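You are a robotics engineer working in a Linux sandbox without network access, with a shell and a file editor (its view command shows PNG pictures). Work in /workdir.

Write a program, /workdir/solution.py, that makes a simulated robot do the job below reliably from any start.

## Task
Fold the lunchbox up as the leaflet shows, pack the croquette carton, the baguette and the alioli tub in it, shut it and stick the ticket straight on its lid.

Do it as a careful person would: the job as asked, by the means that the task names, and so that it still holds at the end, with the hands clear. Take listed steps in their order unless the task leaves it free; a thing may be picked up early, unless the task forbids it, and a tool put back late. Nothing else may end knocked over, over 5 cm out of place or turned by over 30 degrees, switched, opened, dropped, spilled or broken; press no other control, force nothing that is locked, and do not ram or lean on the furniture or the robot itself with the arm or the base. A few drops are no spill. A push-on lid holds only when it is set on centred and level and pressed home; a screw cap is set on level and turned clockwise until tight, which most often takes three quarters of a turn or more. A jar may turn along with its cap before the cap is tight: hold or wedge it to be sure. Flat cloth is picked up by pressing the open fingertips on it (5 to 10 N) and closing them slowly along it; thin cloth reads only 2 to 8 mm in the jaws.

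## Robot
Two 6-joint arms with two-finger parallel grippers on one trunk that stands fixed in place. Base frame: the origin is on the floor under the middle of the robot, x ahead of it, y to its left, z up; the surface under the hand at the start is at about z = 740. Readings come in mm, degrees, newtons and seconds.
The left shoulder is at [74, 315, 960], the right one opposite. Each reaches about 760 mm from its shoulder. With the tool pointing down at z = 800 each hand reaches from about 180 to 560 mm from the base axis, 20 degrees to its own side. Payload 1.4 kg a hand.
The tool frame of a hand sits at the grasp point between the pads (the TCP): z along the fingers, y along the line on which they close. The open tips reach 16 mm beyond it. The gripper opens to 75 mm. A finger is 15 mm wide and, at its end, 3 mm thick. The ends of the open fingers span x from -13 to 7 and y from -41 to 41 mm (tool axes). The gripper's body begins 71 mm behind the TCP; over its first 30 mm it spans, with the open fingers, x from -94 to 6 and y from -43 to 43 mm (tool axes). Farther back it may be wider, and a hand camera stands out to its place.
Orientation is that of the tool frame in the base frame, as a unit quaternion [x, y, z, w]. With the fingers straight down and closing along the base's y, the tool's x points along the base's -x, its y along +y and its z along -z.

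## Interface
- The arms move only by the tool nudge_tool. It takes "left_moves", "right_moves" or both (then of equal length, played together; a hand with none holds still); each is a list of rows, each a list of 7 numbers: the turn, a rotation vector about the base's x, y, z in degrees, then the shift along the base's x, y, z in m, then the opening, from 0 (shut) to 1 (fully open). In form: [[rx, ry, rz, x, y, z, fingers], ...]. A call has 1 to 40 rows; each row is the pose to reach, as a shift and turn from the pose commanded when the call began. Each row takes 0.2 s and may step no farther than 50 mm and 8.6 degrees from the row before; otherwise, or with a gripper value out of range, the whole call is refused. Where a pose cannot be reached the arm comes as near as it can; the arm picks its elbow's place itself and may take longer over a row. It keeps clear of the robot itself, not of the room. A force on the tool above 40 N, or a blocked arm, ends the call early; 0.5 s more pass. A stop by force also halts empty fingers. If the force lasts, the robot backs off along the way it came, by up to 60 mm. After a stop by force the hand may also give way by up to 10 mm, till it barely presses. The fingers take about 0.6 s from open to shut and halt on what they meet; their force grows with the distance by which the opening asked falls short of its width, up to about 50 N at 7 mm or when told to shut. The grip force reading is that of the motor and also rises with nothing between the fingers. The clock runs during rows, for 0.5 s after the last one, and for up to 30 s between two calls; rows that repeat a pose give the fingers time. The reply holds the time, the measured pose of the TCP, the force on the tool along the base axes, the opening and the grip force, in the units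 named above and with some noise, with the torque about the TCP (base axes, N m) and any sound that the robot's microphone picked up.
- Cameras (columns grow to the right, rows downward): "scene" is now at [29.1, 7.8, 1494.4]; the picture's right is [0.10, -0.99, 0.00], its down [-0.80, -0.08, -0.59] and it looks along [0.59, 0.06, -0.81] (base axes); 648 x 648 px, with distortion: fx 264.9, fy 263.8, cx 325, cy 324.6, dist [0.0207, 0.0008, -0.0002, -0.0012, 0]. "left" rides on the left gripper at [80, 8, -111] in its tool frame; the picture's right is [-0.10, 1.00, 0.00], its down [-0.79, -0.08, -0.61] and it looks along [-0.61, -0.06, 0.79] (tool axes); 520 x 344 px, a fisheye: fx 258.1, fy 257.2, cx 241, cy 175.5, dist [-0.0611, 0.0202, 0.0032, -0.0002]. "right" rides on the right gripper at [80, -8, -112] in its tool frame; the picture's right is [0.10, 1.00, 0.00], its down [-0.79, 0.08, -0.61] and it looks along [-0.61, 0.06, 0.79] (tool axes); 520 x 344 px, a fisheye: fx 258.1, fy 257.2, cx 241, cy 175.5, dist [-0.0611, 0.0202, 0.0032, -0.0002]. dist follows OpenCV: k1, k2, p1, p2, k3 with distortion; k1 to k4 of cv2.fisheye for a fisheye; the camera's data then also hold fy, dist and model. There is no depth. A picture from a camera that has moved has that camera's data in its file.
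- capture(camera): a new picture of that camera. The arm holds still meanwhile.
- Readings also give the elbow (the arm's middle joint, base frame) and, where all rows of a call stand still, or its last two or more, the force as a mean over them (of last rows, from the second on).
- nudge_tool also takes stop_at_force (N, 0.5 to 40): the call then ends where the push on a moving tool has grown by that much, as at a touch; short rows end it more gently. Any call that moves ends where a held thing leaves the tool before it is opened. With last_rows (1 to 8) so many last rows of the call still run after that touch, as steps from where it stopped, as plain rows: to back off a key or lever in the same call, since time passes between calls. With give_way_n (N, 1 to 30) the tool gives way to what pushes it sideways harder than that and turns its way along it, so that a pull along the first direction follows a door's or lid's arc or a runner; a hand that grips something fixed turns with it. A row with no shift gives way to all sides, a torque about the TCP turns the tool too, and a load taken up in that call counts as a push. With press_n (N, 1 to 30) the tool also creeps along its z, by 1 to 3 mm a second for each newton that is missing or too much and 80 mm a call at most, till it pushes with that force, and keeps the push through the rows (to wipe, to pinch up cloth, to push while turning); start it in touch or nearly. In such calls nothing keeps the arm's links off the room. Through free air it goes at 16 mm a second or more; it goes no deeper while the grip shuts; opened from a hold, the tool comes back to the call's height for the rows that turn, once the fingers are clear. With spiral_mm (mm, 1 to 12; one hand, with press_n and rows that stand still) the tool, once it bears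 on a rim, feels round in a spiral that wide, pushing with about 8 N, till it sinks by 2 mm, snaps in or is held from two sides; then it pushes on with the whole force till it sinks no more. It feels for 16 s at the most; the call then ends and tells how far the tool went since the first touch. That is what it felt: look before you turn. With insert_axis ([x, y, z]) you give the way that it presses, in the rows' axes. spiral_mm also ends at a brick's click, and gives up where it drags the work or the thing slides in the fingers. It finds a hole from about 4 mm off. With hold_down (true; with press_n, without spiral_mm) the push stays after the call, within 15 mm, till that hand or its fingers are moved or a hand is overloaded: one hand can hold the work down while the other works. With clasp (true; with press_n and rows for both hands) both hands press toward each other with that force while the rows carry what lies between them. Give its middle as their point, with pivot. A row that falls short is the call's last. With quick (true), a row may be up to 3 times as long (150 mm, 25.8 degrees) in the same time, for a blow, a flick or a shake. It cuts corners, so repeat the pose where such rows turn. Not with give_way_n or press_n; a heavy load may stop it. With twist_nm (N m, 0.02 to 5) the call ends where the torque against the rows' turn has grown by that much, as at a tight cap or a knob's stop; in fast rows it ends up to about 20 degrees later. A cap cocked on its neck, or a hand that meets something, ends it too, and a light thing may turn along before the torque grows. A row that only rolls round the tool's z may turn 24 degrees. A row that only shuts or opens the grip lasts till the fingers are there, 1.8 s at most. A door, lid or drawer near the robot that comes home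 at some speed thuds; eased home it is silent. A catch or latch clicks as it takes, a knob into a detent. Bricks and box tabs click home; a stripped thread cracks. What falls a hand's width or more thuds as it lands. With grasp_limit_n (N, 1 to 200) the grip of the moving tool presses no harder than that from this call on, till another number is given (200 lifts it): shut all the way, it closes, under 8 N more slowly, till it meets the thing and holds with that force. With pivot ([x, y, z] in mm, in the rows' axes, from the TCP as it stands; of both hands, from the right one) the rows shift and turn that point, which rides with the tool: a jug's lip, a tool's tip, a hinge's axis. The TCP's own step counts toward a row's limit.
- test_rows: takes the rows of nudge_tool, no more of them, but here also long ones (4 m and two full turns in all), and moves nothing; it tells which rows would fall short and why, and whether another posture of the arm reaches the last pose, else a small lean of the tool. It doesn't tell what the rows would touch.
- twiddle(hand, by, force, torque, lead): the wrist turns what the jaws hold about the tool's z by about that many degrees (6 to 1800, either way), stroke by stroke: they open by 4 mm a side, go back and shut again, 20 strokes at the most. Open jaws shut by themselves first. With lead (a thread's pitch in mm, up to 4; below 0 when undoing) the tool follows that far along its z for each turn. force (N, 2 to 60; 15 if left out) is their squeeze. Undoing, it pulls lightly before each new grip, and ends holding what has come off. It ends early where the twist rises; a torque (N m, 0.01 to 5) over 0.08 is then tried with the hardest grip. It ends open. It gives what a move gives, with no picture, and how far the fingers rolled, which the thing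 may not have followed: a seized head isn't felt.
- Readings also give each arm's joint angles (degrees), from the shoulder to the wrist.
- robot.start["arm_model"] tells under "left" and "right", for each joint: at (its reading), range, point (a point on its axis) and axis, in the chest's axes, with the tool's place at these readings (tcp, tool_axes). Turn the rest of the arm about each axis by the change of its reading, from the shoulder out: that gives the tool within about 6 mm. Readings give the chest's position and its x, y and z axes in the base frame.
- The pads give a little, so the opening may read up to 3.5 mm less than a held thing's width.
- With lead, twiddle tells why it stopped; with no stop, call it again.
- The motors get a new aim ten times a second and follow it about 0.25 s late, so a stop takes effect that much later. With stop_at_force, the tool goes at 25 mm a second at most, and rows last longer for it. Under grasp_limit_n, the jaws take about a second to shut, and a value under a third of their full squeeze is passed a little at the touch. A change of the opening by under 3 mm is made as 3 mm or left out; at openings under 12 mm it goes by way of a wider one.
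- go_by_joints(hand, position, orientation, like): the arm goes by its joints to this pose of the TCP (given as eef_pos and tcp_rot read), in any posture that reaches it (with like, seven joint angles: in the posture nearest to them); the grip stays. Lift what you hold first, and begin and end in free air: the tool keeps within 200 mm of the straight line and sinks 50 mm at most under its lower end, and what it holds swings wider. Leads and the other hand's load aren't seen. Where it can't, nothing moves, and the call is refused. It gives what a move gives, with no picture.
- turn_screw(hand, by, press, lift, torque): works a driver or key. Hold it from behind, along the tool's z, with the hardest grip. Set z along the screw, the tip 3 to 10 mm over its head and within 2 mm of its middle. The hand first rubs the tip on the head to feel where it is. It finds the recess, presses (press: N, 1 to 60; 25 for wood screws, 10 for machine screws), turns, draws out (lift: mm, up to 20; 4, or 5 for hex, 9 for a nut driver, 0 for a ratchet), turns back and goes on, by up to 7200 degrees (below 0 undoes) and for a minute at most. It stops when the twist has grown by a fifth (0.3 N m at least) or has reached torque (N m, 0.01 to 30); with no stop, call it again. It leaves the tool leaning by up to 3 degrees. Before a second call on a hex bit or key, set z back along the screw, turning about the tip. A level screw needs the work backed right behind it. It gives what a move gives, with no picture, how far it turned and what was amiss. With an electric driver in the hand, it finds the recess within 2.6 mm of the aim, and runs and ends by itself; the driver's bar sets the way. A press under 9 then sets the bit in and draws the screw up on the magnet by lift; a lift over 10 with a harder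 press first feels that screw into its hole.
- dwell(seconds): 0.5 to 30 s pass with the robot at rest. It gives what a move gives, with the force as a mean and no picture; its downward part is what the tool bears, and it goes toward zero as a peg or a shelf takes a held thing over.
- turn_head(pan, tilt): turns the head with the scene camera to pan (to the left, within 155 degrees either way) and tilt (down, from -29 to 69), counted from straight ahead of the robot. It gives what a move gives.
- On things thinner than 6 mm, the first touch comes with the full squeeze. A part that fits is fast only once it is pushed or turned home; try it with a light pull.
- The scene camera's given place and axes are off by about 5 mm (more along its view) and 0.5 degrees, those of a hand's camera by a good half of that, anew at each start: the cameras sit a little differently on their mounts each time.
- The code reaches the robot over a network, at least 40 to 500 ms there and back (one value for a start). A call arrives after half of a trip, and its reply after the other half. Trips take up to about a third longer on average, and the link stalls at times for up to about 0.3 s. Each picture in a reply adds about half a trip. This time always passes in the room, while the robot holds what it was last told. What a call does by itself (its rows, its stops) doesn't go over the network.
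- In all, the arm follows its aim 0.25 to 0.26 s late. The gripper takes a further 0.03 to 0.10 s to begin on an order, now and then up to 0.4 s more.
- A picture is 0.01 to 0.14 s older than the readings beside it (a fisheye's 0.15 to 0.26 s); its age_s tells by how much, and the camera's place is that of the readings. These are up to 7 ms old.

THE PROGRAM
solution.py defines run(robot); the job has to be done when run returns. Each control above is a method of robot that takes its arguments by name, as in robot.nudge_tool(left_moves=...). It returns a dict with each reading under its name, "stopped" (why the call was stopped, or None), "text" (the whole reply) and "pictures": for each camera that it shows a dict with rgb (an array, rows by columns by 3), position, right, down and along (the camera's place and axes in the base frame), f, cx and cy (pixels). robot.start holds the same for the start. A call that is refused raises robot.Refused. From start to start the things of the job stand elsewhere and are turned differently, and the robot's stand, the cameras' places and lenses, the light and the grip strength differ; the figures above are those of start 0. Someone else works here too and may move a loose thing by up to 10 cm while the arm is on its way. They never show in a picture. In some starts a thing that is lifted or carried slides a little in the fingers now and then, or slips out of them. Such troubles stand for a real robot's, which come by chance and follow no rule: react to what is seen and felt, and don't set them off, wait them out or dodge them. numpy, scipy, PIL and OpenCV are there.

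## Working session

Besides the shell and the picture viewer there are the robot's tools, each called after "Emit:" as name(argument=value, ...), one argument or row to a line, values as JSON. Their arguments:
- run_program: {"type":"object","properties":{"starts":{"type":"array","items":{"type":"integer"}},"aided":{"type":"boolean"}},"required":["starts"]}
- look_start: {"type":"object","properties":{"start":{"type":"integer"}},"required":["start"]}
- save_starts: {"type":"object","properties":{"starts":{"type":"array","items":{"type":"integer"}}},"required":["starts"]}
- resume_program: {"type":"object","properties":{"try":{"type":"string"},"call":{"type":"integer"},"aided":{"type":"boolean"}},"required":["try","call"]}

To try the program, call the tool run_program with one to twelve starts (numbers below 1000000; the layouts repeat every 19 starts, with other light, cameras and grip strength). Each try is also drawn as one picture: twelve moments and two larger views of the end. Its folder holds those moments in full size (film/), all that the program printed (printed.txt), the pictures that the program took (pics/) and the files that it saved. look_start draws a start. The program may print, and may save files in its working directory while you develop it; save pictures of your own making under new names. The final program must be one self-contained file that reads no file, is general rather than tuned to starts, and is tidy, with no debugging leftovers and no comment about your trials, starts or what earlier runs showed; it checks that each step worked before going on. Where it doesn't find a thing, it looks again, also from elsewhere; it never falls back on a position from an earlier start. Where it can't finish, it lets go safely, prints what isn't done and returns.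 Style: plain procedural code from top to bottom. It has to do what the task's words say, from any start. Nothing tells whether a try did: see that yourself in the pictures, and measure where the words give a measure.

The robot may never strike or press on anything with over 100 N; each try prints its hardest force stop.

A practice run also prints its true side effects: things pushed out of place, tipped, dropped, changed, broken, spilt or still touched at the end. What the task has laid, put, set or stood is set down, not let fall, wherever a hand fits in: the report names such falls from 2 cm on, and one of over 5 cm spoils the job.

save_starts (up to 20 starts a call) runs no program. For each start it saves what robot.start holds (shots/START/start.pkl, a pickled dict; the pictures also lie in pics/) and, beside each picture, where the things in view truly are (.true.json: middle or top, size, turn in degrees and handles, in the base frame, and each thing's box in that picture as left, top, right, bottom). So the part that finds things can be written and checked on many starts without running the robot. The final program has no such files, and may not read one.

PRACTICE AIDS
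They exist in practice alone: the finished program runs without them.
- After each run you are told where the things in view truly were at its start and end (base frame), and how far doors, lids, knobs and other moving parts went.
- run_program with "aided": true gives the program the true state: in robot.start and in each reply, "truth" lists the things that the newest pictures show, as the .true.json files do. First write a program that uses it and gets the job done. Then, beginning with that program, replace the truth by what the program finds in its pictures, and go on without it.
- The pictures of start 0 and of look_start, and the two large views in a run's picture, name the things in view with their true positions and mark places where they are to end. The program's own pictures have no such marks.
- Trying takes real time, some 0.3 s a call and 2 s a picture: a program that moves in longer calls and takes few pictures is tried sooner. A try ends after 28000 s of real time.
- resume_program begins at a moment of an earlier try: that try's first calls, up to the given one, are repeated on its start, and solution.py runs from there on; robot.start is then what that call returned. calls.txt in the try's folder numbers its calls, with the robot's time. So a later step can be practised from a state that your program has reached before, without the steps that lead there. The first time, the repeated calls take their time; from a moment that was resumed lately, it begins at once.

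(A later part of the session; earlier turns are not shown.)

```bash
cd /workdir && cat src/h_run.py src/g_ticket.py
```

```text
# ---------------------------------------------------------------- the job

def is_found():
    return "seen" in S


def is_calibrated(hand):
    return "calibrated" in S[hand]


def is_clear():
    return "station" in S and not in_the_way()


def back_ear_stands(hand):
    return fold(hand + " back ear") > 78


def back_wall_is_creased():
    return fold("back") > 26


def front_wall_is_creased():
    return fold("front") > 60


def front_ear_stands(hand):
    return fold(hand + " front ear") > 75


def side_is_creased(hand):
    return fold(hand + " outer") + curl_of(hand) / 3 > 22


def right_side_holds():
    return latched("right")


def left_side_holds():
    return latched("left")


def flaps_stand():
    return min(fold("left wing"), fold("right wing")) > 70 and fold("tuck") > 58


def lid_is_creased():
    return lid_lean() > 33


def lid_is_shut():
    return lid_lean() > 85


# What is to be done, the step that does it, its arguments, and how to tell that it is done.
STEPS = [("find the lunchbox", calibrate_scene, [], is_found),
         ("calibrate the left arm", calibrate_arm, ["left"], is_calibrated),
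         ("calibrate the right arm", calibrate_arm, ["right"], is_calibrated),
         ("make room", clear_table, [], is_clear),
         ("fold the left back ear", fold_back_ear, ["left"], back_ear_stands),
         ("fold the right back ear", fold_back_ear, ["right"], back_ear_stands),
         ("crease the back wall", crease_back_wall, [], back_wall_is_creased),
         ("crease the front wall", crease_front_wall, [], front_wall_is_creased),
         ("fold the right front ear", fold_front_ear, ["right"], front_ear_stands),
         ("fold the left front ear", fold_front_ear, ["left"], front_ear_stands),
         ("crease the left side", crease_side, ["left"], side_is_creased),
         ("crease the right side", crease_side, ["right"], side_is_creased),
         ("close the right side", close_right_side, [], right_side_holds),
         ("close the left side", close_left_side, [], left_side_holds),
         ("pack the baguette", pack, ["baguette"], is_packed),
         ("pack the croquette carton", pack, ["croquette carton"], is_packed),
         ("pack the alioli tub", pack, ["alioli tub"], is_packed),
         ("fold the lid's flaps", crease_lid_flaps, [], flaps_stand),
         ("crease the lid", crease_lid, [], lid_is_creased),
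         ("shut the lid", shut_lid, [], lid_is_shut),
         ("stick the ticket on", stick_ticket, [], is_stuck),
         ("press the lid home", shut_lid, [], lid_is_shut)]


def withdraw():
    """Sets held food down, lets go of the lunchbox and takes both hands clear."""
    S.update(braced={}, anchor=None)
    food, S["left"]["load"] = S["left"]["load"], None
    for hand in HANDS:
        relax(hand)
    if food:
        shut_gently(food)
        if holds(food):
            S["left"]["load"] = food
            lift("left", 110)
            put_on_table()
        else:
            S["fallen"] = food
    for hand in sorted(HANDS, key=lambda hand: -tip_pose(hand)[0][2]):
        if not S[hand]["load"]:
            go(hand, way(tip_pose(hand)[0] + 2 * UP, gap=min(75, gap_of(hand) + 25), rows=3), squeeze=200)
        lift(hand, max(130, tip_pose(hand)[0][2] - TABLE + 30))
    park(*HANDS)


def perform(task, step, arguments, done):
    """Tries a step up to eight times, each time after a new look at everything, and tells whether it is done."""
    for attempt in range(8):
        S["attempt"] = attempt
        try:
            if attempt:
                withdraw()
                survey()
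            if not done(*arguments):
                step(*arguments)
            if done(*arguments):
                return True
            print(task + ": it did not take")
        except (Trouble, S["robot"].Refused) as trouble:
            print(task + ":", trouble)
    return False


def run(robot):
    setup(robot)
    for number, step in enumerate(STEPS):
        if not perform(*step):
            print("Not done:", ", ".join(task for task, *_ in STEPS[number:]))
            break
    try:
        withdraw()
    except (Trouble, robot.Refused) as trouble:
        print("The hands could not be taken clear:", trouble)


# ---------------------------------------------------------------- the ticket

# How far a ticket that is held straight seems turned as it droops from the slanting fingers.
DROOP_TURN = -2


def at_ticket_end(back=0.0, height=0.0, lean=57, **options):
    """A way for the right hand to the end of the ticket that stands out from the feeder."""
    yaw = S["things"]["ticket"][2]
    R = attitude(yaw + 90, -22, lean)
    return way(above(S["things"]["ticket"], 75 + height) + turned(yaw) @ vec(-26, 0, 0) - back * R[:, 2], R, **options)


def take_ticket():
    find_things("ticket")
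    require(norm((S["things"]["ticket"] - S["box"])[:2]) > 130, "the ticket is no longer on its feeder")
    w = at_ticket_end(30, 90, 25)
    go("right", *travel("right", w["p"], w["R"], 44), at_ticket_end(35, 20, 50), squeeze=200)
    spot("right", "ticket")
    for w in (at_ticket_end(25, 0, 52, speed=80), at_ticket_end(speed=40)):
        go("right", w)
        settle("right")
    go("right", way(gap=0, rows=5))
    probe("gripped", "right")
    S["right"]["load"] = "ticket"
    go("right", at_ticket_end(0, 20, speed=30), at_ticket_end(-5, 38, speed=30), at_ticket_end(-5, 80, speed=30))
    probe("peeled", "right")


def dab(u, press):
    p = at(u, -20, 66.5)
    go("left", way(p + 22 * UP, held(90, 30), 18, speed=80), way(p + 5 * UP, speed=50), way(p, speed=20),
       way(force=-press * UP, rows=3), way(force=-press * UP, rows=3))
    probe("dab", "left")


def end_dab():
    go("left", way(rows=2), way(goal_pose("left")[0] + 20 * UP, speed=40))


def ticket_in_hand():
    """How far the ticket that droops from the right hand lies to the side of the fingertips, and how far it is turned."""
    view, p, level = snap("scene"), tip_pose("right")[0], rot(along(0, -34, 0))
    if find_thing(view, "ticket", S["things"]["ticket"], 20, 15)[0] > 1:
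        S["right"]["load"] = None
        raise Trouble("the ticket did not come off the feeder")
    view["pose"] = (p + level @ (view["pose"][0] - p), level @ view["pose"][1])
    score, place = find_thing(view, "ticket", vec(*(p + along(20, 0, 0))[:2], S["box"][2]), 16, 25, p[2] - TABLE - 75)
    aside, turn = (above(place, 0) - p) @ turned(place[2])[:, 1], place[2] - S["box"][2] - DROOP_TURN
    return (aside, turn if abs(turn) > 3.5 else 0) if score > 0.7 else (0, 0)


def stick_ticket():
    if not S["right"]["load"]:
        take_ticket()
    go("left", *travel("left", at(5, 120, 190), held(100, 50), 75), squeeze=200)
    go("right", way(at(-15, -20, 160), held(90, -22, 57), speed=120))
    look()
    aside, turn = ticket_in_hand()
    v = -20 - aside
    for height, u in ((130, -18), (112, -18), (100, -18), (90, -20), (80, -22), (73, -23)):
        go("right", way(at(u, v, height), held(90 - turn, -22, 57), speed=30))
        settle("right")
        probe("lower", "right")
    go("left", way(at(22, 10, 130), held(90, 30), 22))
    dab(22, 5)
    S["right"]["load"] = None
    go("right", way(goal_pose("right")[0] + along(2, 0, 6), gap=15, rows=3), way(at(-32, v, 79), speed=25),
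       way(at(-50, v - 10, 79), speed=25))
    probe("back", "right")
    go("right", way(at(-45, -170, 150), held(130, -10, 30)))
    for u in (2, -18, -24):
        end_dab()
        dab(u, 6)
    end_dab()
    go("left", way(at(0, 30, 130)))
    watch_lid()


def is_stuck():
    score, place = find_thing(snap("scene"), "ticket", S["box"], 60, 30, -10)
    return score > 1 and abs(place[2] - S["box"][2]) < 10
```

```bash
cd /workdir && python3 tmp/lg.py '107_start132' 17 60 | cut -c1-220; echo; python3 tmp/lg.py '107_start134' 17 12 | cut -c1-220
```

```text
## 107_start132
===== 17 fold the lid's flaps #750
look e73 #756 [392,0,1] q0.94 | ERR [0,1,0] LI87 LT93 RI87 RT93
in box bag[32,-20] y1 z18 t0 cro[-16,-33] y-1 z19 t0 ali[-14,60] y-57 z25 t0
gripped #768 l [60,80,108]e[-2,1,-2] r0F[0,1,0] g 2.4 | [-1,-1,0]
wing 0 #774 r [64,-123,131]e[0,-2,-1] r0F[3,0,-1] g 0.0 | [-1,0,0] RW8 LI. LT. RI. RT.
wing 25 #776 r [50,-121,131]e[0,0,-1] r1F[6,-2,-1] g 0.0 | [-3,2,-2] LW3 RW14
wing 50 #778 r [51,-117,132]e[4,-4,0] r1F[5,-4,-2] g 17.3 | [-6,2,-3] LW6 RW21
wing 75 #781 r [59,-106,135]e[7,-4,3] r2F[0,-7,0] g 43.5 | [-10,5,-6] RW24
wing 100 #783 r [69,-95,137]e[18,-7,5] r4F[5,-8,0] g 46.2 | [-10,5,-5]
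wing 125 #785 r [70,-84,139]e[19,-10,6] r4F[5,-9,1] g 37.5 | [-10,3,-5] RW10
wing 155 #787 r [72,-78,137]e[18,-18,5] r4F[1,-11,2] g 17.8 | [-6,6,-3]
opened #789 r [69,-89,142]e[33,-7,10] r7F[8,-1,1] g 74.5 | [-24,5,-10] LW10
look e74 #794 [377,-3,-2] moved [-14,-2,-3] q0.86 | ERR [0,0,0] LI87 LT93 RI87 RT93 LW.
in box bag[29,-19] y-1 z19 t0 cro[-18,-32] y0 z19 t0 ali[-17,62] y-56 z25 t0
wing 0 #802 r [64,-121,130]e[0,0,-2] r0F[3,-1,1] g 0.0 | LW3 LI. LT. RI. RT.
wing 25 #804 r [54,-119,131]e[3,2,-1] r0F[4,-2,0] g 0.0 | [2,0,-1] RW25
wing 50 #806 r [52,-116,132]e[4,-2,0] r1F[6,-3,-1] g 17.3 | [0,3,-2] LW7 RW37
wing 75 #809 r [44,-99,135]e[-9,3,3] r2F[-1,-2,0] g 44.0 | [10,1,1] LW4 RW85
wing 100 #811 r [58,-87,136]e[7,1,4] r3F[0,-2,1] g 47.0 | [9,1,2] RW102
wing 125 #813 r [57,-74,134]e[5,-1,2] r2F[0,-3,1] g 38.3 | [9,0,2] RW121
wing 155 #815 r [61,-69,132]e[6,-9,0] r2F[-2,-5,0] g 18.9 | [7,2,1] RW146
opened #817 r [37,-72,130]e[1,-2,-2] r1F[4,0,-1] g 75.1 | [8,1,2] RW78
look e75 #822 [386,-1,0] moved [9,2,2] q0.88 | ERR [0,1,0] LI87 LT93 RI87 RT93 LW.
in box bag[29,-20] y-1 z18 t0 cro[-18,-32] y0 z19 t0 ali[-17,62] y-56 z25 t0
gripped #828 r [64,10,201]e[0,0,0] r0F[-1,0,1] g 2.2 | [0,-1,0] LI. LT. RI. RT.
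rolled #829 r [46,13,186]e[-2,3,-2] r1F[0,-1,1] g 2.2 | [4,2,1] tuck79
push 70 #832 r [21,12,177]e[-1,2,-7] r2F[2,1,5] g 30.5 | [5,2,0] tuck75
push 95 #834 r [19,8,159]e[-1,-2,-8] r2F[1,1,6] g 30.5 | [5,2,0] LW2 tuck103
push 115 #836 r [23,4,146]e[0,-6,-7] r2F[-2,0,6] g 30.5 | [5,1,1] tuck122 LW.
push 132 #838 r [33,4,137]e[2,-6,-6] r2F[-4,-1,5] g 30.2 | [5,-1,2] tuck140
handle #839 r [37,14,182]e[-6,4,-6] r2F[-2,2,6] g 2.2 | [8,0,3] LW-2 tuck82
opened #841 l [37,85,107]e[2,2,-3] r1F[3,1,-2] g 74.8 | [8,0,3] LW.
wing 0 #850 l [64,123,108]e[0,1,-2] r0F[0,-1,0] g 0.0 | [8,0,3] LW14
wing 25 #852 l [53,122,109]e[3,2,-1] r1F[5,1,-1] g 0.0 | [8,0,3] LW26 lid-2
wing 50 #854 l [39,111,108]e[-8,-3,-2] r3F[4,3,-1] g 17.6 | [7,0,3] LW68
wing 75 #857 l [53,100,113]e[0,-2,3] r2F[0,2,0] g 43.5 | [7,0,3] LW83
wing 100 #859 l [57,88,114]e[6,0,4] r3F[0,2,0] g 46.7 | [7,0,3] LW104
wing 125 #861 l [57,74,111]e[6,1,1] r2F[0,3,1] g 37.8 | [7,0,3] LW128
wing 155 #863 l [60,67,110]e[6,7,0] r2F[2,4,0] g 18.4 | [7,1,3] LW153
opened #865 l [38,71,107]e[3,2,-3] r1F[4,1,-1] g 74.8 | [7,1,3] LW82
look e76 #869 [393,1,3] moved [7,2,3] q0.89 | ERR [0,1,0] tuck-4 LI87 LT93 RI87 RT93 tuck79 lid.
in box cro[-18,-33] y1 z19 t0 ali[-17,61] y-55 z25 t0
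look e77 #875 [393,1,3] q0.88 | ERR [0,1,0] tuck+4 lid2
in box bag[29,-20] y-0 z18 t0 cro[-18,-33] y1 z19 t0 ali[-17,61] y-55 z25 t0

## 107_start134
===== 17 fold the lid's flaps #799
look e78 #805 [401,-5,2] moved [0,1,0] q0.94 | ERR [0,1,0] right top+4 LI87 LT93 RI87 RT93
in box bag[34,-18] y2 z18 t0 cro[-15,-32] y1 z19 t0 ali[-11,57] y-14 z25 t0
gripped #814 l [62,80,110]e[0,0,0] r0F[0,-1,0] g 2.3 | [0,-1,0]
wing 0 #823 r [66,-122,132]e[2,-1,0] r0F[3,0,-1] g 0.0 | [1,-1,0] RW7 LI. LT. RI. RT.
wing 25 #825 r [52,-121,132]e[1,0,0] r0F[4,-2,0] g 0.0 | [-1,1,-2] LW3 RW15
wing 50 #827 r [52,-119,132]e[4,-5,0] r1F[6,-6,0] g 17.6 | [-4,1,-2] RW24
wing 75 #830 r [42,-96,134]e[-11,6,2] r3F[-1,-3,-1] g 44.3 | [-1,0,-1] RW90
wing 100 #832 r [57,-88,133]e[6,-1,1] r1F[3,-3,1] g 44.5 | [0,-1,0] RW110
wing 125 #834 r [52,-74,129]e[1,0,-4] r1F[1,-2,-1] g 38.6 | [0,-1,0] RW130
wing 155 #836 r [55,-65,131]e[1,-5,-1] r1F[-1,-2,0] g 18.5 | [-1,0,0] RW156
opened #838 r [35,-67,130]e[-1,-1,-2] r0F[4,0,-1] g 75.0 | RW86
```

```bash
cd /workdir && cat src/d_tray.py
```

```text
# ---------------------------------------------------------------- folding the tray
# A crease springs back by almost half, so ears are folded right over, and walls are held until the sides lock them.

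WALL_SPRING = 0.006
LATCHED_FOLDS = {"outer": 90, "top": 93, "inner": 87, "front ear": 90, "back ear": 90}


def clear_height():
    """How high the fingertips pass over the lunchbox, which may tip back once its front wall is up."""
    return 170 if fold("front") > 30 else 120


def land(hand, p, R, height=110, approach=12 * UP):
    go(hand, hover(hand, p + height * UP, R, 75), way(p + approach, R, speed=120))
    settle(hand)
    go(hand, way(p, speed=15))


def anchor(hand, u, v, swing, tilt, press):
    """Holds the lunchbox down with the fingertips."""
    R, place = held(180, swing, tilt), (u, v, 3.7 + 4 * sin(swing))
    go(hand, hover(hand, at(u, v, clear_height()), R, 10), squeeze=200)
    look()
    go(hand, way(at(*place) + 12 * UP, R, speed=120), way(at(*place), speed=20), way(force=-press * UP, rows=3))
    S["folds"].pop("base", None)
    probe("anchored", hand)


def hold_base(hand, u=20, out=58, swing=10):
    if S["anchor"] != hand:
        if S["anchor"]:
            stand_by(hand)
        if S["anchor"] or in_box(goal_pose(OTHER[hand])[0])[1] * SIDE[hand] > -75:
            stand_by(OTHER[hand])
        anchor(hand, u, SIDE[hand] * out, swing, -SIDE[hand] * 15, 14)
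        S["anchor"] = hand


def stand_by(hand, swing=10):
    if S["anchor"] == hand:
        S["anchor"] = None
    if goal_pose(hand)[0][2] < TABLE + 100:
        lift(hand, clear_height())
    go(hand, hover(hand, at(-30, SIDE[hand] * 180, 165), held(180, swing)))


def grip_card(hand):
    go(hand, way(gap=0, rows=5), squeeze=200)
    probe("gripped", hand)
    require(0.9 < gap_of(hand) < 7, "the " + hand + " hand missed the card")


def slide_spot(hand):
    """Where a fingertip slides the lunchbox. The farther out that is, the better the box turns with the hands."""
    v = SIDE[hand] * (135 if fold(hand + " outer") < 12 and fold(hand + " top") < 12 else 70)
    if max(fold("left back ear"), fold("right back ear")) > 30:
        return -10 if fold("front") < 30 else 10, v
    u = np.clip((325 - S["box"][0] + v * sin(S["box"][2])) / cos(S["box"][2]), 0, 105)
    return max(u, 80) if u > 48 else u, v


def slide_box(x, leeway=1.0):
    """Slides the lunchbox under a fingertip of each hand until it lies about square, so far ahead."""
    def over(hand, height, force=(0, 0, 0), **options):
        return dict(hover(hand, at(*spots[hand], height), held(180, swing, -SIDE[hand] * 6), 0), force=vec(*force), **options)

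    goal = vec(x, 0, 0) + S["station"]
    for _ in range(5):
        if np.all(np.abs(S["box"] - goal) < leeway * vec(10, 16, 5)):
            return
        swing = 0 if fold("back") < 10 else 14 if fold("back") < 50 else 25
        spots = {hand: slide_spot(hand) for hand in HANDS}
        if S["anchor"]:
            stand_by(OTHER[S["anchor"]])
            lift(S["anchor"], clear_height())
        move({hand: [over(hand, clear_height())] for hand in HANDS}, 200)
        look()
        move({hand: [over(hand, 14, speed=120), over(hand, 3, speed=15), over(hand, 3, -6 * UP, rows=3)] for hand in HANDS})
        S["anchor"] = None
        S["folds"].pop("base", None)
        spots = {hand: in_box(tip_pose(hand)[0])[:2] for hand in HANDS}
        start, pulls = S["box"], {}
        ways = {hand: [] for hand in HANDS}
        for k in (0.25, 0.5, 0.75, 1):
            S["box"] = start + (goal - start) * k
            for hand in HANDS:
                pulls[hand] = 1.8 * unit(over(hand, 3)["p"] - tip_pose(hand)[0])
                ways[hand].append(over(hand, 3, pulls[hand] - 6 * UP, speed=50))
        for _ in range(3):
            move({hand: w + w[-1:] for hand, w in ways.items()})
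            for hand in HANDS:
                pulls[hand] = pulls[hand] + np.clip(0.15 * (goal_pose(hand)[0] - tip_pose(hand)[0]), -2, 2) * (1, 1, 0)
                ways[hand] = [over(hand, 3, pulls[hand] - 6 * UP)]
        probe("slid", *HANDS)
        move({hand: [over(hand, 3, -5 * UP, rows=2), over(hand, 18, speed=50), over(hand, clear_height())] for hand in HANDS})
        look(leeway=120)
    require(np.all(np.abs(S["box"] - goal) < (leeway + 0.5) * vec(10, 16, 5)), "the lunchbox would not slide into place")


def find_edge(hand, w):
    """Lands beside a flat flap and slides the fingertip along the table against its edge."""
    inward = along(0, -SIDE[hand], 0)
    land(hand, w["p"] - 10 * inward, w["R"])
    push = 7 * inward - 2 * UP
    brace(OTHER[hand], goal_pose(OTHER[hand])[0], -2 * inward - (22 + S[OTHER[hand]]["force"][2]) * UP)
    go(hand, way(force=-3 * UP, rows=2), way(w["p"], force=push, speed=20), way(force=push, rows=2))
    probe("edge", hand)


def get_under_edge(hand, w):
    """Lets the flap that was lifted by its edge spring back, and takes the fingertip down beside it again."""
    outward = along(0, SIDE[hand], 0)
    p = w["p"] + 14 * outward
    go(hand, way(goal_pose(hand)[0] + 12 * UP + 10 * outward), way(p + 50 * UP, w["R"]), way(p + 8 * UP, speed=80), way(p, speed=20))


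def fingertip(hand, u, out, height, push=0.0, press=0.0, gap=75, lean=6, swing=0, finger=1, **options):
    """A way for the outer (1) or inner (-1) fingertip, so far out on the hand's own side of the box."""
    s = SIDE[hand]
    R, lever = held(180, swing, -s * lean), finger * s * gap / 2
    return way(at(u, s * out, height) - lever * R[:, 1], R, gap, along(0, -s * push, -press), lever=lever, **options)


def fold_back_ear(hand):
    def on_ear(angle, radius, push=0.0, below=0.0, speed=35, **options):
        S["folds"][hand + " back ear"] = angle
        off = 3.0 * (angle > 80)
        height = radius * sin(angle) - 2 * off * min(0, cos(angle)) - below
        return fingertip(hand, 88, 99.8 + radius * cos(angle) + off * sin(angle), height, push, speed=speed, **options)

    slide_box(325)
    go(hand, hover(hand, at(0, SIDE[hand] * 190, 150), held(180), 75))
    anchor(OTHER[hand], 85, -SIDE[hand] * 63, 0, SIDE[hand] * 8, 18)
    if fold(hand + " back ear") < 12:
        find_edge(hand, on_ear(0, 54.7))
        go(hand, *[on_ear(angle, 56.7, push, speed=100) for angle, push in ((10, 7), (25, 7), (40, 6.5), (52, 5.5))])
        probe("lifted", hand)
    get_under_edge(hand, on_ear(17, 57, below=14))
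    go(hand, *[on_ear(angle, 57, push, 14) for angle, push in ((19, 2), (26, 4), (38, 3.5), (50, 2.5), (65, 1.5), (80, 1))])
    probe("up", hand)
    go(hand, on_ear(100, 42, 0.5, gap=60, lean=12), on_ear(125, 40, 0.5, press=0.5, gap=40, lean=20),
       on_ear(150, 40, 0.5, press=2, gap=30, lean=26), on_ear(175, 40, press=7, gap=25, lean=28))
    probe("flat", hand)
    go(hand, on_ear(140, 40, gap=30, lean=24), way(on_ear(103, 90, gap=40, lean=15)["p"], speed=100))
    S["folds"][hand + " back ear"] = 92
    lift(OTHER[hand])
    look(hand + " back ear", leeway=120)


def on_back_ear(hand, angle, press=0.0, moment=0.0, **options):
    """A way for the hand that holds its back ear, with the back wall at that angle."""
    S["folds"]["back"] = angle
    p = at(61.5 + 33 * cos(angle) - 30 * sin(angle), SIDE[hand] * 99.3, 1.5 + 33 * sin(angle) + 30 * cos(angle))
    return way(p, held(180, angle - S[hand]["lag"]), None, -press * UP, along(0, -moment, 0), **options)


def grip_back_ear(hand, lag):
    """Grips the ear with the hand swung by so much less than the back wall, or by as much less as the wrist allows."""
    for less in range(0, 7, 2):
        S[hand]["lag"] = lag - less
        w = on_back_ear(hand, fold("back"), speed=60)
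        if solve(hand, w["p"] - 40 * w["R"][:, 2], w["R"], S[hand]["goal"])[1] < 6:
            break
    go(hand, hover(hand, w["p"] - 90 * w["R"][:, 2], w["R"], 45), way(w["p"] - 40 * w["R"][:, 2], w["R"]))
    settle(hand)
    go(hand, w)
    grip_card(hand)


def spring(angle):
    """The moment with which a wall's crease resists while it is first folded that far."""
    return WALL_SPRING * (angle - max(0.36 * angle, 0.55 * (angle - 8)))


def raise_back_wall(hand, top, press=3.0):
    angles = np.linspace(fold("back"), top, 2 + int(abs(top - fold("back")) / 8))[1:]
    go(hand, *[on_back_ear(hand, angle, press, spring(angle), speed=70) for angle in angles])
    S["folds"].pop("base", None)
    probe("raised", hand)


def leave_back_ear(hand):
    go(hand, way(gap=30, rows=3), way(goal_pose(hand)[0] + along(-20, 0, 45)), hover(hand, at(-35, SIDE[hand] * 150, 170), held(180, 25)))


def lower_back_wall(hand):
    """Eases the back wall down to where it rests; let go from higher up, the lid would tip the box back."""
    go(hand, *[on_back_ear(hand, angle, 2, WALL_SPRING * (angle - 40), speed=70) for angle in np.arange(38, fold("back"), 11)[::-1]])
    leave_back_ear(hand)
    look("back")


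def crease_back_wall():
    slide_box(325)
    stand_by("left", 25)
    grip_back_ear("right", 4)
    raise_back_wall("right", 58)
    grip_back_ear("left", 36)
    S["box"] = vec(400, 0, 0) + S["station"]
    move({hand: [on_back_ear(hand, 58, 2, 0.1, speed=70)] for hand in HANDS})
    probe("carried", "left")
    leave_back_ear("right")
    raise_back_wall("left", 90)
    lower_back_wall("left")


def pinch_front_wall(rest):
    """One left fingertip stands by the crease, the other presses on the wall's edge, and the hand tips over the first."""
    def standing(tilt, width, gap=None, **options):
        turn = swing * max(0, tilt - 10) / (top - 10)
        R = held(90, turn, -tilt)
        return way(foot - width / 2 * R[:, 1] + 4 * sin(turn) * UP, R, gap, -19 * UP, lever=width / 2, **options)

    inset, flat = 7 + 63 * (cos(30 * (rest > 30)) - cos(rest)), rest < 5
    foot = at(inset - 61.5, 84, 3)
    start, top, swing = (-1.5, 24, 0) if flat else (0.5, 38, 10 if rest < 15 else 24)
    w = standing(start, 75, rows=4)
    land("left", w["p"], w["R"], min(110, goal_pose("left")[0][2] - TABLE), along(7 - inset, 0, 12 + 63 * sin(rest)))
    go("left", w)
    go("left", standing(start, 70 if rest < 30 else 60, 0, rows=6), squeeze=12 if flat else 8)
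    probe("pinched", "left")
    require(gap_of("left") > (50 if rest < 30 else 8), "the fingers missed the front wall's edge")
    width, (p, R) = gap_of("left") + 2, tip_pose("left")
    foot[:2] += 0.7 * (p + width / 2 * R[:, 1] - foot)[:2]
    tilts = [tilt for tilt in (-0.5, 0.5, 1.5, 3, 5, 7.5, *np.arange(11, top, 4.5), top) if flat or tilt >= 5]
    for low, high, squeeze in ((-5, 13, 12 if flat else 8), (13, 25, 8), (25, 90, 6)):
        ways = [standing(tilt, min(gap_of("left") + 2, width - inset * (1 - cos(tilt + rest + 8) / cos(rest + 8))))
                for tilt in tilts if low < tilt <= high]
        if ways:
            go("left", *ways, squeeze=squeeze)
            probe("tipped", "left")
    if rest > 30 or rest > 15 and gap_of("left") < 48:
        go("left", standing(top, 12, rows=5), squeeze=12)
        for squeeze in (18, 26, 34):
            if squeeze == 18 or gap_of("left") > 10:
                go("left", standing(top + 3, 12, rows=4), squeeze=squeeze)
        probe("over", "left")
        go("left", standing(30, 40, 40, speed=60), standing(8, 65, 65, speed=60), squeeze=200)
        S["folds"]["front"] = 70
    elif gap_of("left") > (48 if rest > 15 else 54):
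        S["folds"]["front"] = 8 if flat else 20 if rest < 15 else 36
    relax("left")
    p = tip_pose("left")[0]
    go("left", way(p + 3 * UP, gap=75, rows=3), way(p + along(-3, 0, 27), held(90, 5, 10), speed=80),
       way(above(p, 45 + 45 * sin(fold("front")))), squeeze=200)


def crease_front_wall():
    """Raises the front wall pinch by pinch, until the closing fingers can fold it right over."""
    for _ in range(8):
        slide_box(400, 1.6)
        rest = fold("front")
        if rest > 30:
            hold_base("right", -2, 80, 25)
        else:
            stand_by("right")
        pinch_front_wall(rest)
        rest = fold("front")
        look(*["front"] * int(rest > 30))
        if rest < 30:
            S["folds"]["front"] = rest
        if fold("front") > 60:
            return


def fold_front_ear(hand):
    s = SIDE[hand]
    R = held(180 - 80 * s, 10)

    def on_ear(angle, radius, gap, behind=20):
        S["folds"][hand + " front ear"] = max(0, angle)
        wall = -61.5 - 60 * cos(fold("front")) * np.interp(angle, (10, 120), (1, 0.2))
        p = at(wall + radius * sin(angle) - 8 * cos(angle) - gap / 2, s * (99.8 + radius * cos(angle) + behind),
               np.interp(angle, (20, 80), (63 * sin(fold("front")) - 15, 45)))
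        return way(p, R, gap, 1.5 * along(cos(angle), -s * sin(angle), 0), speed=45)

    if fold("front") < 55:
        crease_front_wall()
    slide_box(368, 1.6)
    hold_base(OTHER[hand])
    p = on_ear(-25, 30, 0)["p"]
    go(hand, hover(hand, p + 82 * UP, R, 0), way(p + 37 * UP, R))
    settle(hand)
    go(hand, way(p, speed=60), on_ear(10, 30, 0), on_ear(35, 30, 22), on_ear(60, 30, 40),
       on_ear(90, 30, 48, 17), on_ear(120, 30, 48, 12), on_ear(140, 38, 44, 6))
    probe("swept", hand)
    p = at(-60, s * 72, 45)
    go(hand, way(p + along(6, 0, 0), gap=26, rows=2), way(p, gap=0, rows=5), squeeze=25)
    probe("clamped", hand)
    S["folds"][hand + " front ear"] = 88
    go(hand, way(p + along(8, 0, 0), gap=38, rows=3), way(p + along(10, s * 10, 35), speed=80),
       way(p + along(10, s * 60, 70), held(180 - 50 * s, 10)), squeeze=200)
    look(hand + " front ear", "front")


def on_side(hand, outer, curl, length, push=0.0, press=0.0, u=0, below=0.0, speed=45, **options):
    """A way for a fingertip so far along the inner wall, which is curled by so much against the outer wall."""
    S["folds"].update({hand + " outer": outer, hand + " top": curl / 2, hand + " inner": curl / 2})
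    lengths, angles = vec(63.1, 6.8, length, 1.5), outer + vec(0, curl / 2, curl, curl - 90)
    return fingertip(hand, u, 103.2 + lengths @ cos(angles), 1.5 + lengths @ sin(angles) - below, push, press, speed=speed, **options)


def crease_side(hand):
    def on_wall(*place, **options):
        return on_side(hand, *place, u=-4, **options)

    slide_box(368, 2)
    hold_base(OTHER[hand])
    go(hand, hover(hand, at(-4, SIDE[hand] * 210, 140), held(180), 75))
    if fold(hand + " outer") + curl_of(hand) < 14:
        find_edge(hand, on_wall(0, 0, 59.2))
        go(hand, *[on_wall(outer, curl, 60, push + S["attempt"] % 4) for outer, curl, push in (
            (2, 8, 7), (4, 18, 7.5), (6, 30, 7.5), (8, 40, 7), (9, 50, 6), (10, 58, 5))])
        probe("lifted", hand)
        brace(OTHER[hand], at(0, 0, 0))
    get_under_edge(hand, on_wall(0, 17, 61.2, below=15))
    go(hand, *[on_wall(outer, curl, 61.2, push, below=15, lean=lean) for outer, curl, push, lean in (
        (0, 20, 2, 6), (1, 30, 3.5, 8), (5, 42, 3.5, 12), (12, 48, 3.5, 16), (22, 50, 3, 16), (35, 50, 3, 12), (50, 46, 2.5, 6))])
    probe("up", hand)
    go(hand, on_wall(64, 44, 45, 2), on_wall(76, 44, 42, 2))
    probe("up", hand)
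    go(hand, on_wall(55, 30, 50, speed=100), on_wall(38, 20, 61, speed=100), way(on_wall(38, 20, 61)["p"] + along(0, SIDE[hand] * 10, 50)))
    look(hand + " outer", hand + " top")


def tray_place():
    return vec(398 + S["station"][0], 0, 0)


def hold_walls():
    """The right hand stands the back wall up; the left palm presses the front ear down, and its fingers clamp both left ears."""
    def on_front_ear(angle, press=0.0, height=0.0, **options):
        S["folds"]["front"] = angle
        R, wall = held(180, 51), turned(S["box"][2]) @ rot([0, angle - 90, 0])
        palm, force = R @ (PALM - TIP), wall @ vec(0.2 * press, 0, -press)
        return way(at(-61.5, 99.8, 1.5 + height) + wall @ vec(18, 0, 60) - palm, R, None, force, cross(palm, force) / 1000, **options)

    slide_box(372, 2)
    stand_by("right", 30)
    stand_by("left", 30)
    look("back", "front")
    for _ in range(2):
        if fold("back") - fold("base") < 28:
            S["folds"]["back"] = max(0, fold("back") - fold("base"))
            grip_back_ear("right", fold("back") - 4)
            raise_back_wall("right", 48)
            lower_back_wall("right")
    grip_back_ear("right", 36)
    raise_back_wall("right", 89, 6)
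    w = on_front_ear(fold("front"), height=10)
    go("left", hover("left", w["p"] + along(-20, 0, 95), w["R"], 30), way(w["p"] + along(-10, 0, 55), w["R"]))
    look("front")
    rest = fold("front")
    w = on_front_ear(rest, height=10, speed=60)
    settle("left")
    go("left", w)
    settle("left")
    go("left", on_front_ear(rest, 3, speed=15), *[on_front_ear(angle, 7, speed=12) for angle in np.linspace(rest, 90, 4)],
       on_front_ear(90, 7, rows=3))
    go("left", dict(on_front_ear(90, 7, rows=5), gap=0), squeeze=200)
    probe("tight", "left")
    require(0.9 < gap_of("left") < 7, "the left hand missed the ears")
    S["box"] = tray_place()
    move({"left": [on_front_ear(90, 1, speed=40), on_front_ear(90, 5, rows=3)], "right": [on_back_ear("right", 89, 1, speed=40)]})
    probe("carried", *HANDS)
    leave_back_ear("right")


def astride_side(hand, outer, curl, length, push, press, gap, lean=0, **options):
    swing = np.interp(curl, (140, 165), (42, 48))
    return on_side(hand, outer, curl, length, push, press, 20, gap=gap, lean=lean, swing=swing, finger=-1, **options)


# The stages of rolling a side: outer fold, curl, the fingertip's place on the inner wall, push, press, gap and lean.
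ROLL = [(55, 20, 28, 1, 0, 0, 18), (72, 28, 30, 1.5, 0, 0, 14), (88, 40, 32, 2, 1, 20, 8), (90, 65, 33, 1, 2, 45, 3),
        (90, 90, 34, 0, 3, 60, 0), (90, 115, 35, 0, 4, 54, 0), (90, 140, 36, 0, 4, 38, 0), (90, 150, 44, 0, 3, 36, 0),
        (90, 158, 52, 0, 3, 32, 0)]


def roll_side(hand):
    """Stands the outer wall up and rolls the inner wall over the ears."""
    look(hand + " outer", hand + " top", hand + " inner")
    outer, curl = fold(hand + " outer"), curl_of(hand)
    w = astride_side(hand, outer, curl, 26, 0, 0, 0, 18)
    p = w["p"] + along(0, SIDE[hand] * 42, 0)
    go(hand, hover(hand, p + 70 * UP, w["R"], 0), way(p, w["R"], speed=100))
    settle(hand)
    for outer, least, *rest in ROLL:
        follow(hand, astride_side(hand, outer, max(curl, least), *rest))
        probe("roll %d" % least, hand)


def latched(hand):
    return fold(hand + " outer") > 74 and curl_of(hand) > 145


def latch_side(hand):
    """Squeezes the rolled side flat, presses it down with the palm until its tabs click home, and tells whether it holds."""
    def pressing(press, gap):
        return way(gap=gap, force=-press * UP, torque=cross(w["R"] @ (PALM - TIP), -press * UP) / 1000, rows=4)

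    w, clicks = dict(astride_side(hand, 90, 180, 48, 0, 1, 10, rows=3), gap=0), S["clicks"]
    go(hand, *[astride_side(hand, 90, curl, 50, 0, 2, gap, rows=2) for curl, gap in ((164, 26), (170, 20), (175, 15), (180, 10))],
       squeeze=200)
    for _ in range(4):
        go(hand, w, way(force=-UP, rows=2))
        probe("squeezed", hand)
        if gap_of(hand) < 11:
            break
        go(hand, pressing(3, gap_of(hand) + 4))
    flat = 5 < gap_of(hand) < 14
    if flat:
        go(hand, dict(pressing(4, 0), p=w["p"] - 4 * UP), pressing(14, 0), squeeze=8)
    probe("pressed", hand)
    for press in (16, 20, 24):
        if flat and (press == 16 or S["clicks"] == clicks):
            go(hand, pressing(press, 0), pressing(press, 13))
            probe("eased", hand)
            go(hand, dict(pressing(12, 13), rows=1), pressing(12, 0), pressing(press, 0), squeeze=22)
            probe("pressed", hand)
    relax(hand)
    go(hand, way(gap=30, rows=3), way(w["p"] + along(-25, 0, 75)), squeeze=200)
    clicked = S["clicks"] >= clicks + 2
    look(hand + " outer", *[hand + " inner"] * int(not clicked))
    if clicked or not latched(hand):
        return latched(hand)
    p = at(-12, SIDE[hand] * 97.5, 68)
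    go(hand, way(p + 20 * UP, held(180, 22), 0), way(p + 5 * UP))
    settle(hand)
    go(hand, way(p, speed=15), way(force=-12 * UP, rows=2), way(force=-28 * UP, rows=4))
    probe("tip press", hand)
    go(hand, way(rows=3), way(p + along(-15, 0, 40), held(180, 25)))
    look(hand + " outer")
    return latched(hand)


def let_go(hand, gap, *shifts):
    relax(hand)
    p = tip_pose(hand)[0]
    go(hand, way(gap=gap, rows=3), *[way(p + along(*shift), speed=100) for shift in shifts], squeeze=200)


def hold_right_side():
    p = at(-5, -99.8, 30)
    go("right", hover("right", p + along(-10, 0, 70), held(180, 30), 38), way(p, speed=60), way(gap=0, rows=4),
       way(force=-6 * UP, rows=2), squeeze=30)


def close_side(hand):
    """Rolls and latches a side, up to three times while the other hand keeps its hold."""
    for _ in range(3):
        roll_side(hand)
        if latch_side(hand):
            final = {hand + " " + name: angle for name, angle in LATCHED_FOLDS.items()}
            S["folds"].update(final, base=0, front=89, back=89)
            S["locked"] += [*final, "base", "front", "back"]
            return
        print("the " + hand + " side sprang open")
        stand_by(hand, 30)


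def close_right_side():
    hold_walls()
    close_side("right")


def close_left_side():
    hold_right_side()
    if goal_pose("left")[0][2] < TABLE + 60:
        let_go("left", 30, (-15, 0, 40), (-25, 0, 100))
    stand_by("left", 30)
    close_side("left")
    let_go("right", 38, (-10, 0, 80))
    move({hand: [hover(hand, at(-60, SIDE[hand] * 200, 200), held(180, 20))] for hand in HANDS})
    look()


def square_tray():
    """If the open tray has been pushed away from where it was folded, takes it back there by both side walls."""
    def on_wall(hand, height, **options):
        return way(at(-12, SIDE[hand] * 99.8, height), held(180, 30), **options)

    if fold("right wing") > 30 or np.all(np.abs(S["box"] - tray_place()) < (20, 25, 4.5)):
        return
    move({hand: travel(hand, at(-35, SIDE[hand] * 110, 140), held(180, 30), 28) for hand in HANDS}, 200)
    look()
    move({hand: [on_wall(hand, 76), on_wall(hand, 52, speed=30), way(), way(gap=0, rows=4)] for hand in HANDS}, 30)
    probe("gripped", *HANDS)
    S["box"] = tray_place()
    move({hand: [on_wall(hand, 52, speed=30), way(rows=2), way(gap=28, rows=3)] for hand in HANDS})
    probe("squared", *HANDS)
    move({hand: [on_wall(hand, 76, speed=50), way(at(-35, SIDE[hand] * 130, 170))] for hand in HANDS}, 200)
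    look()
```

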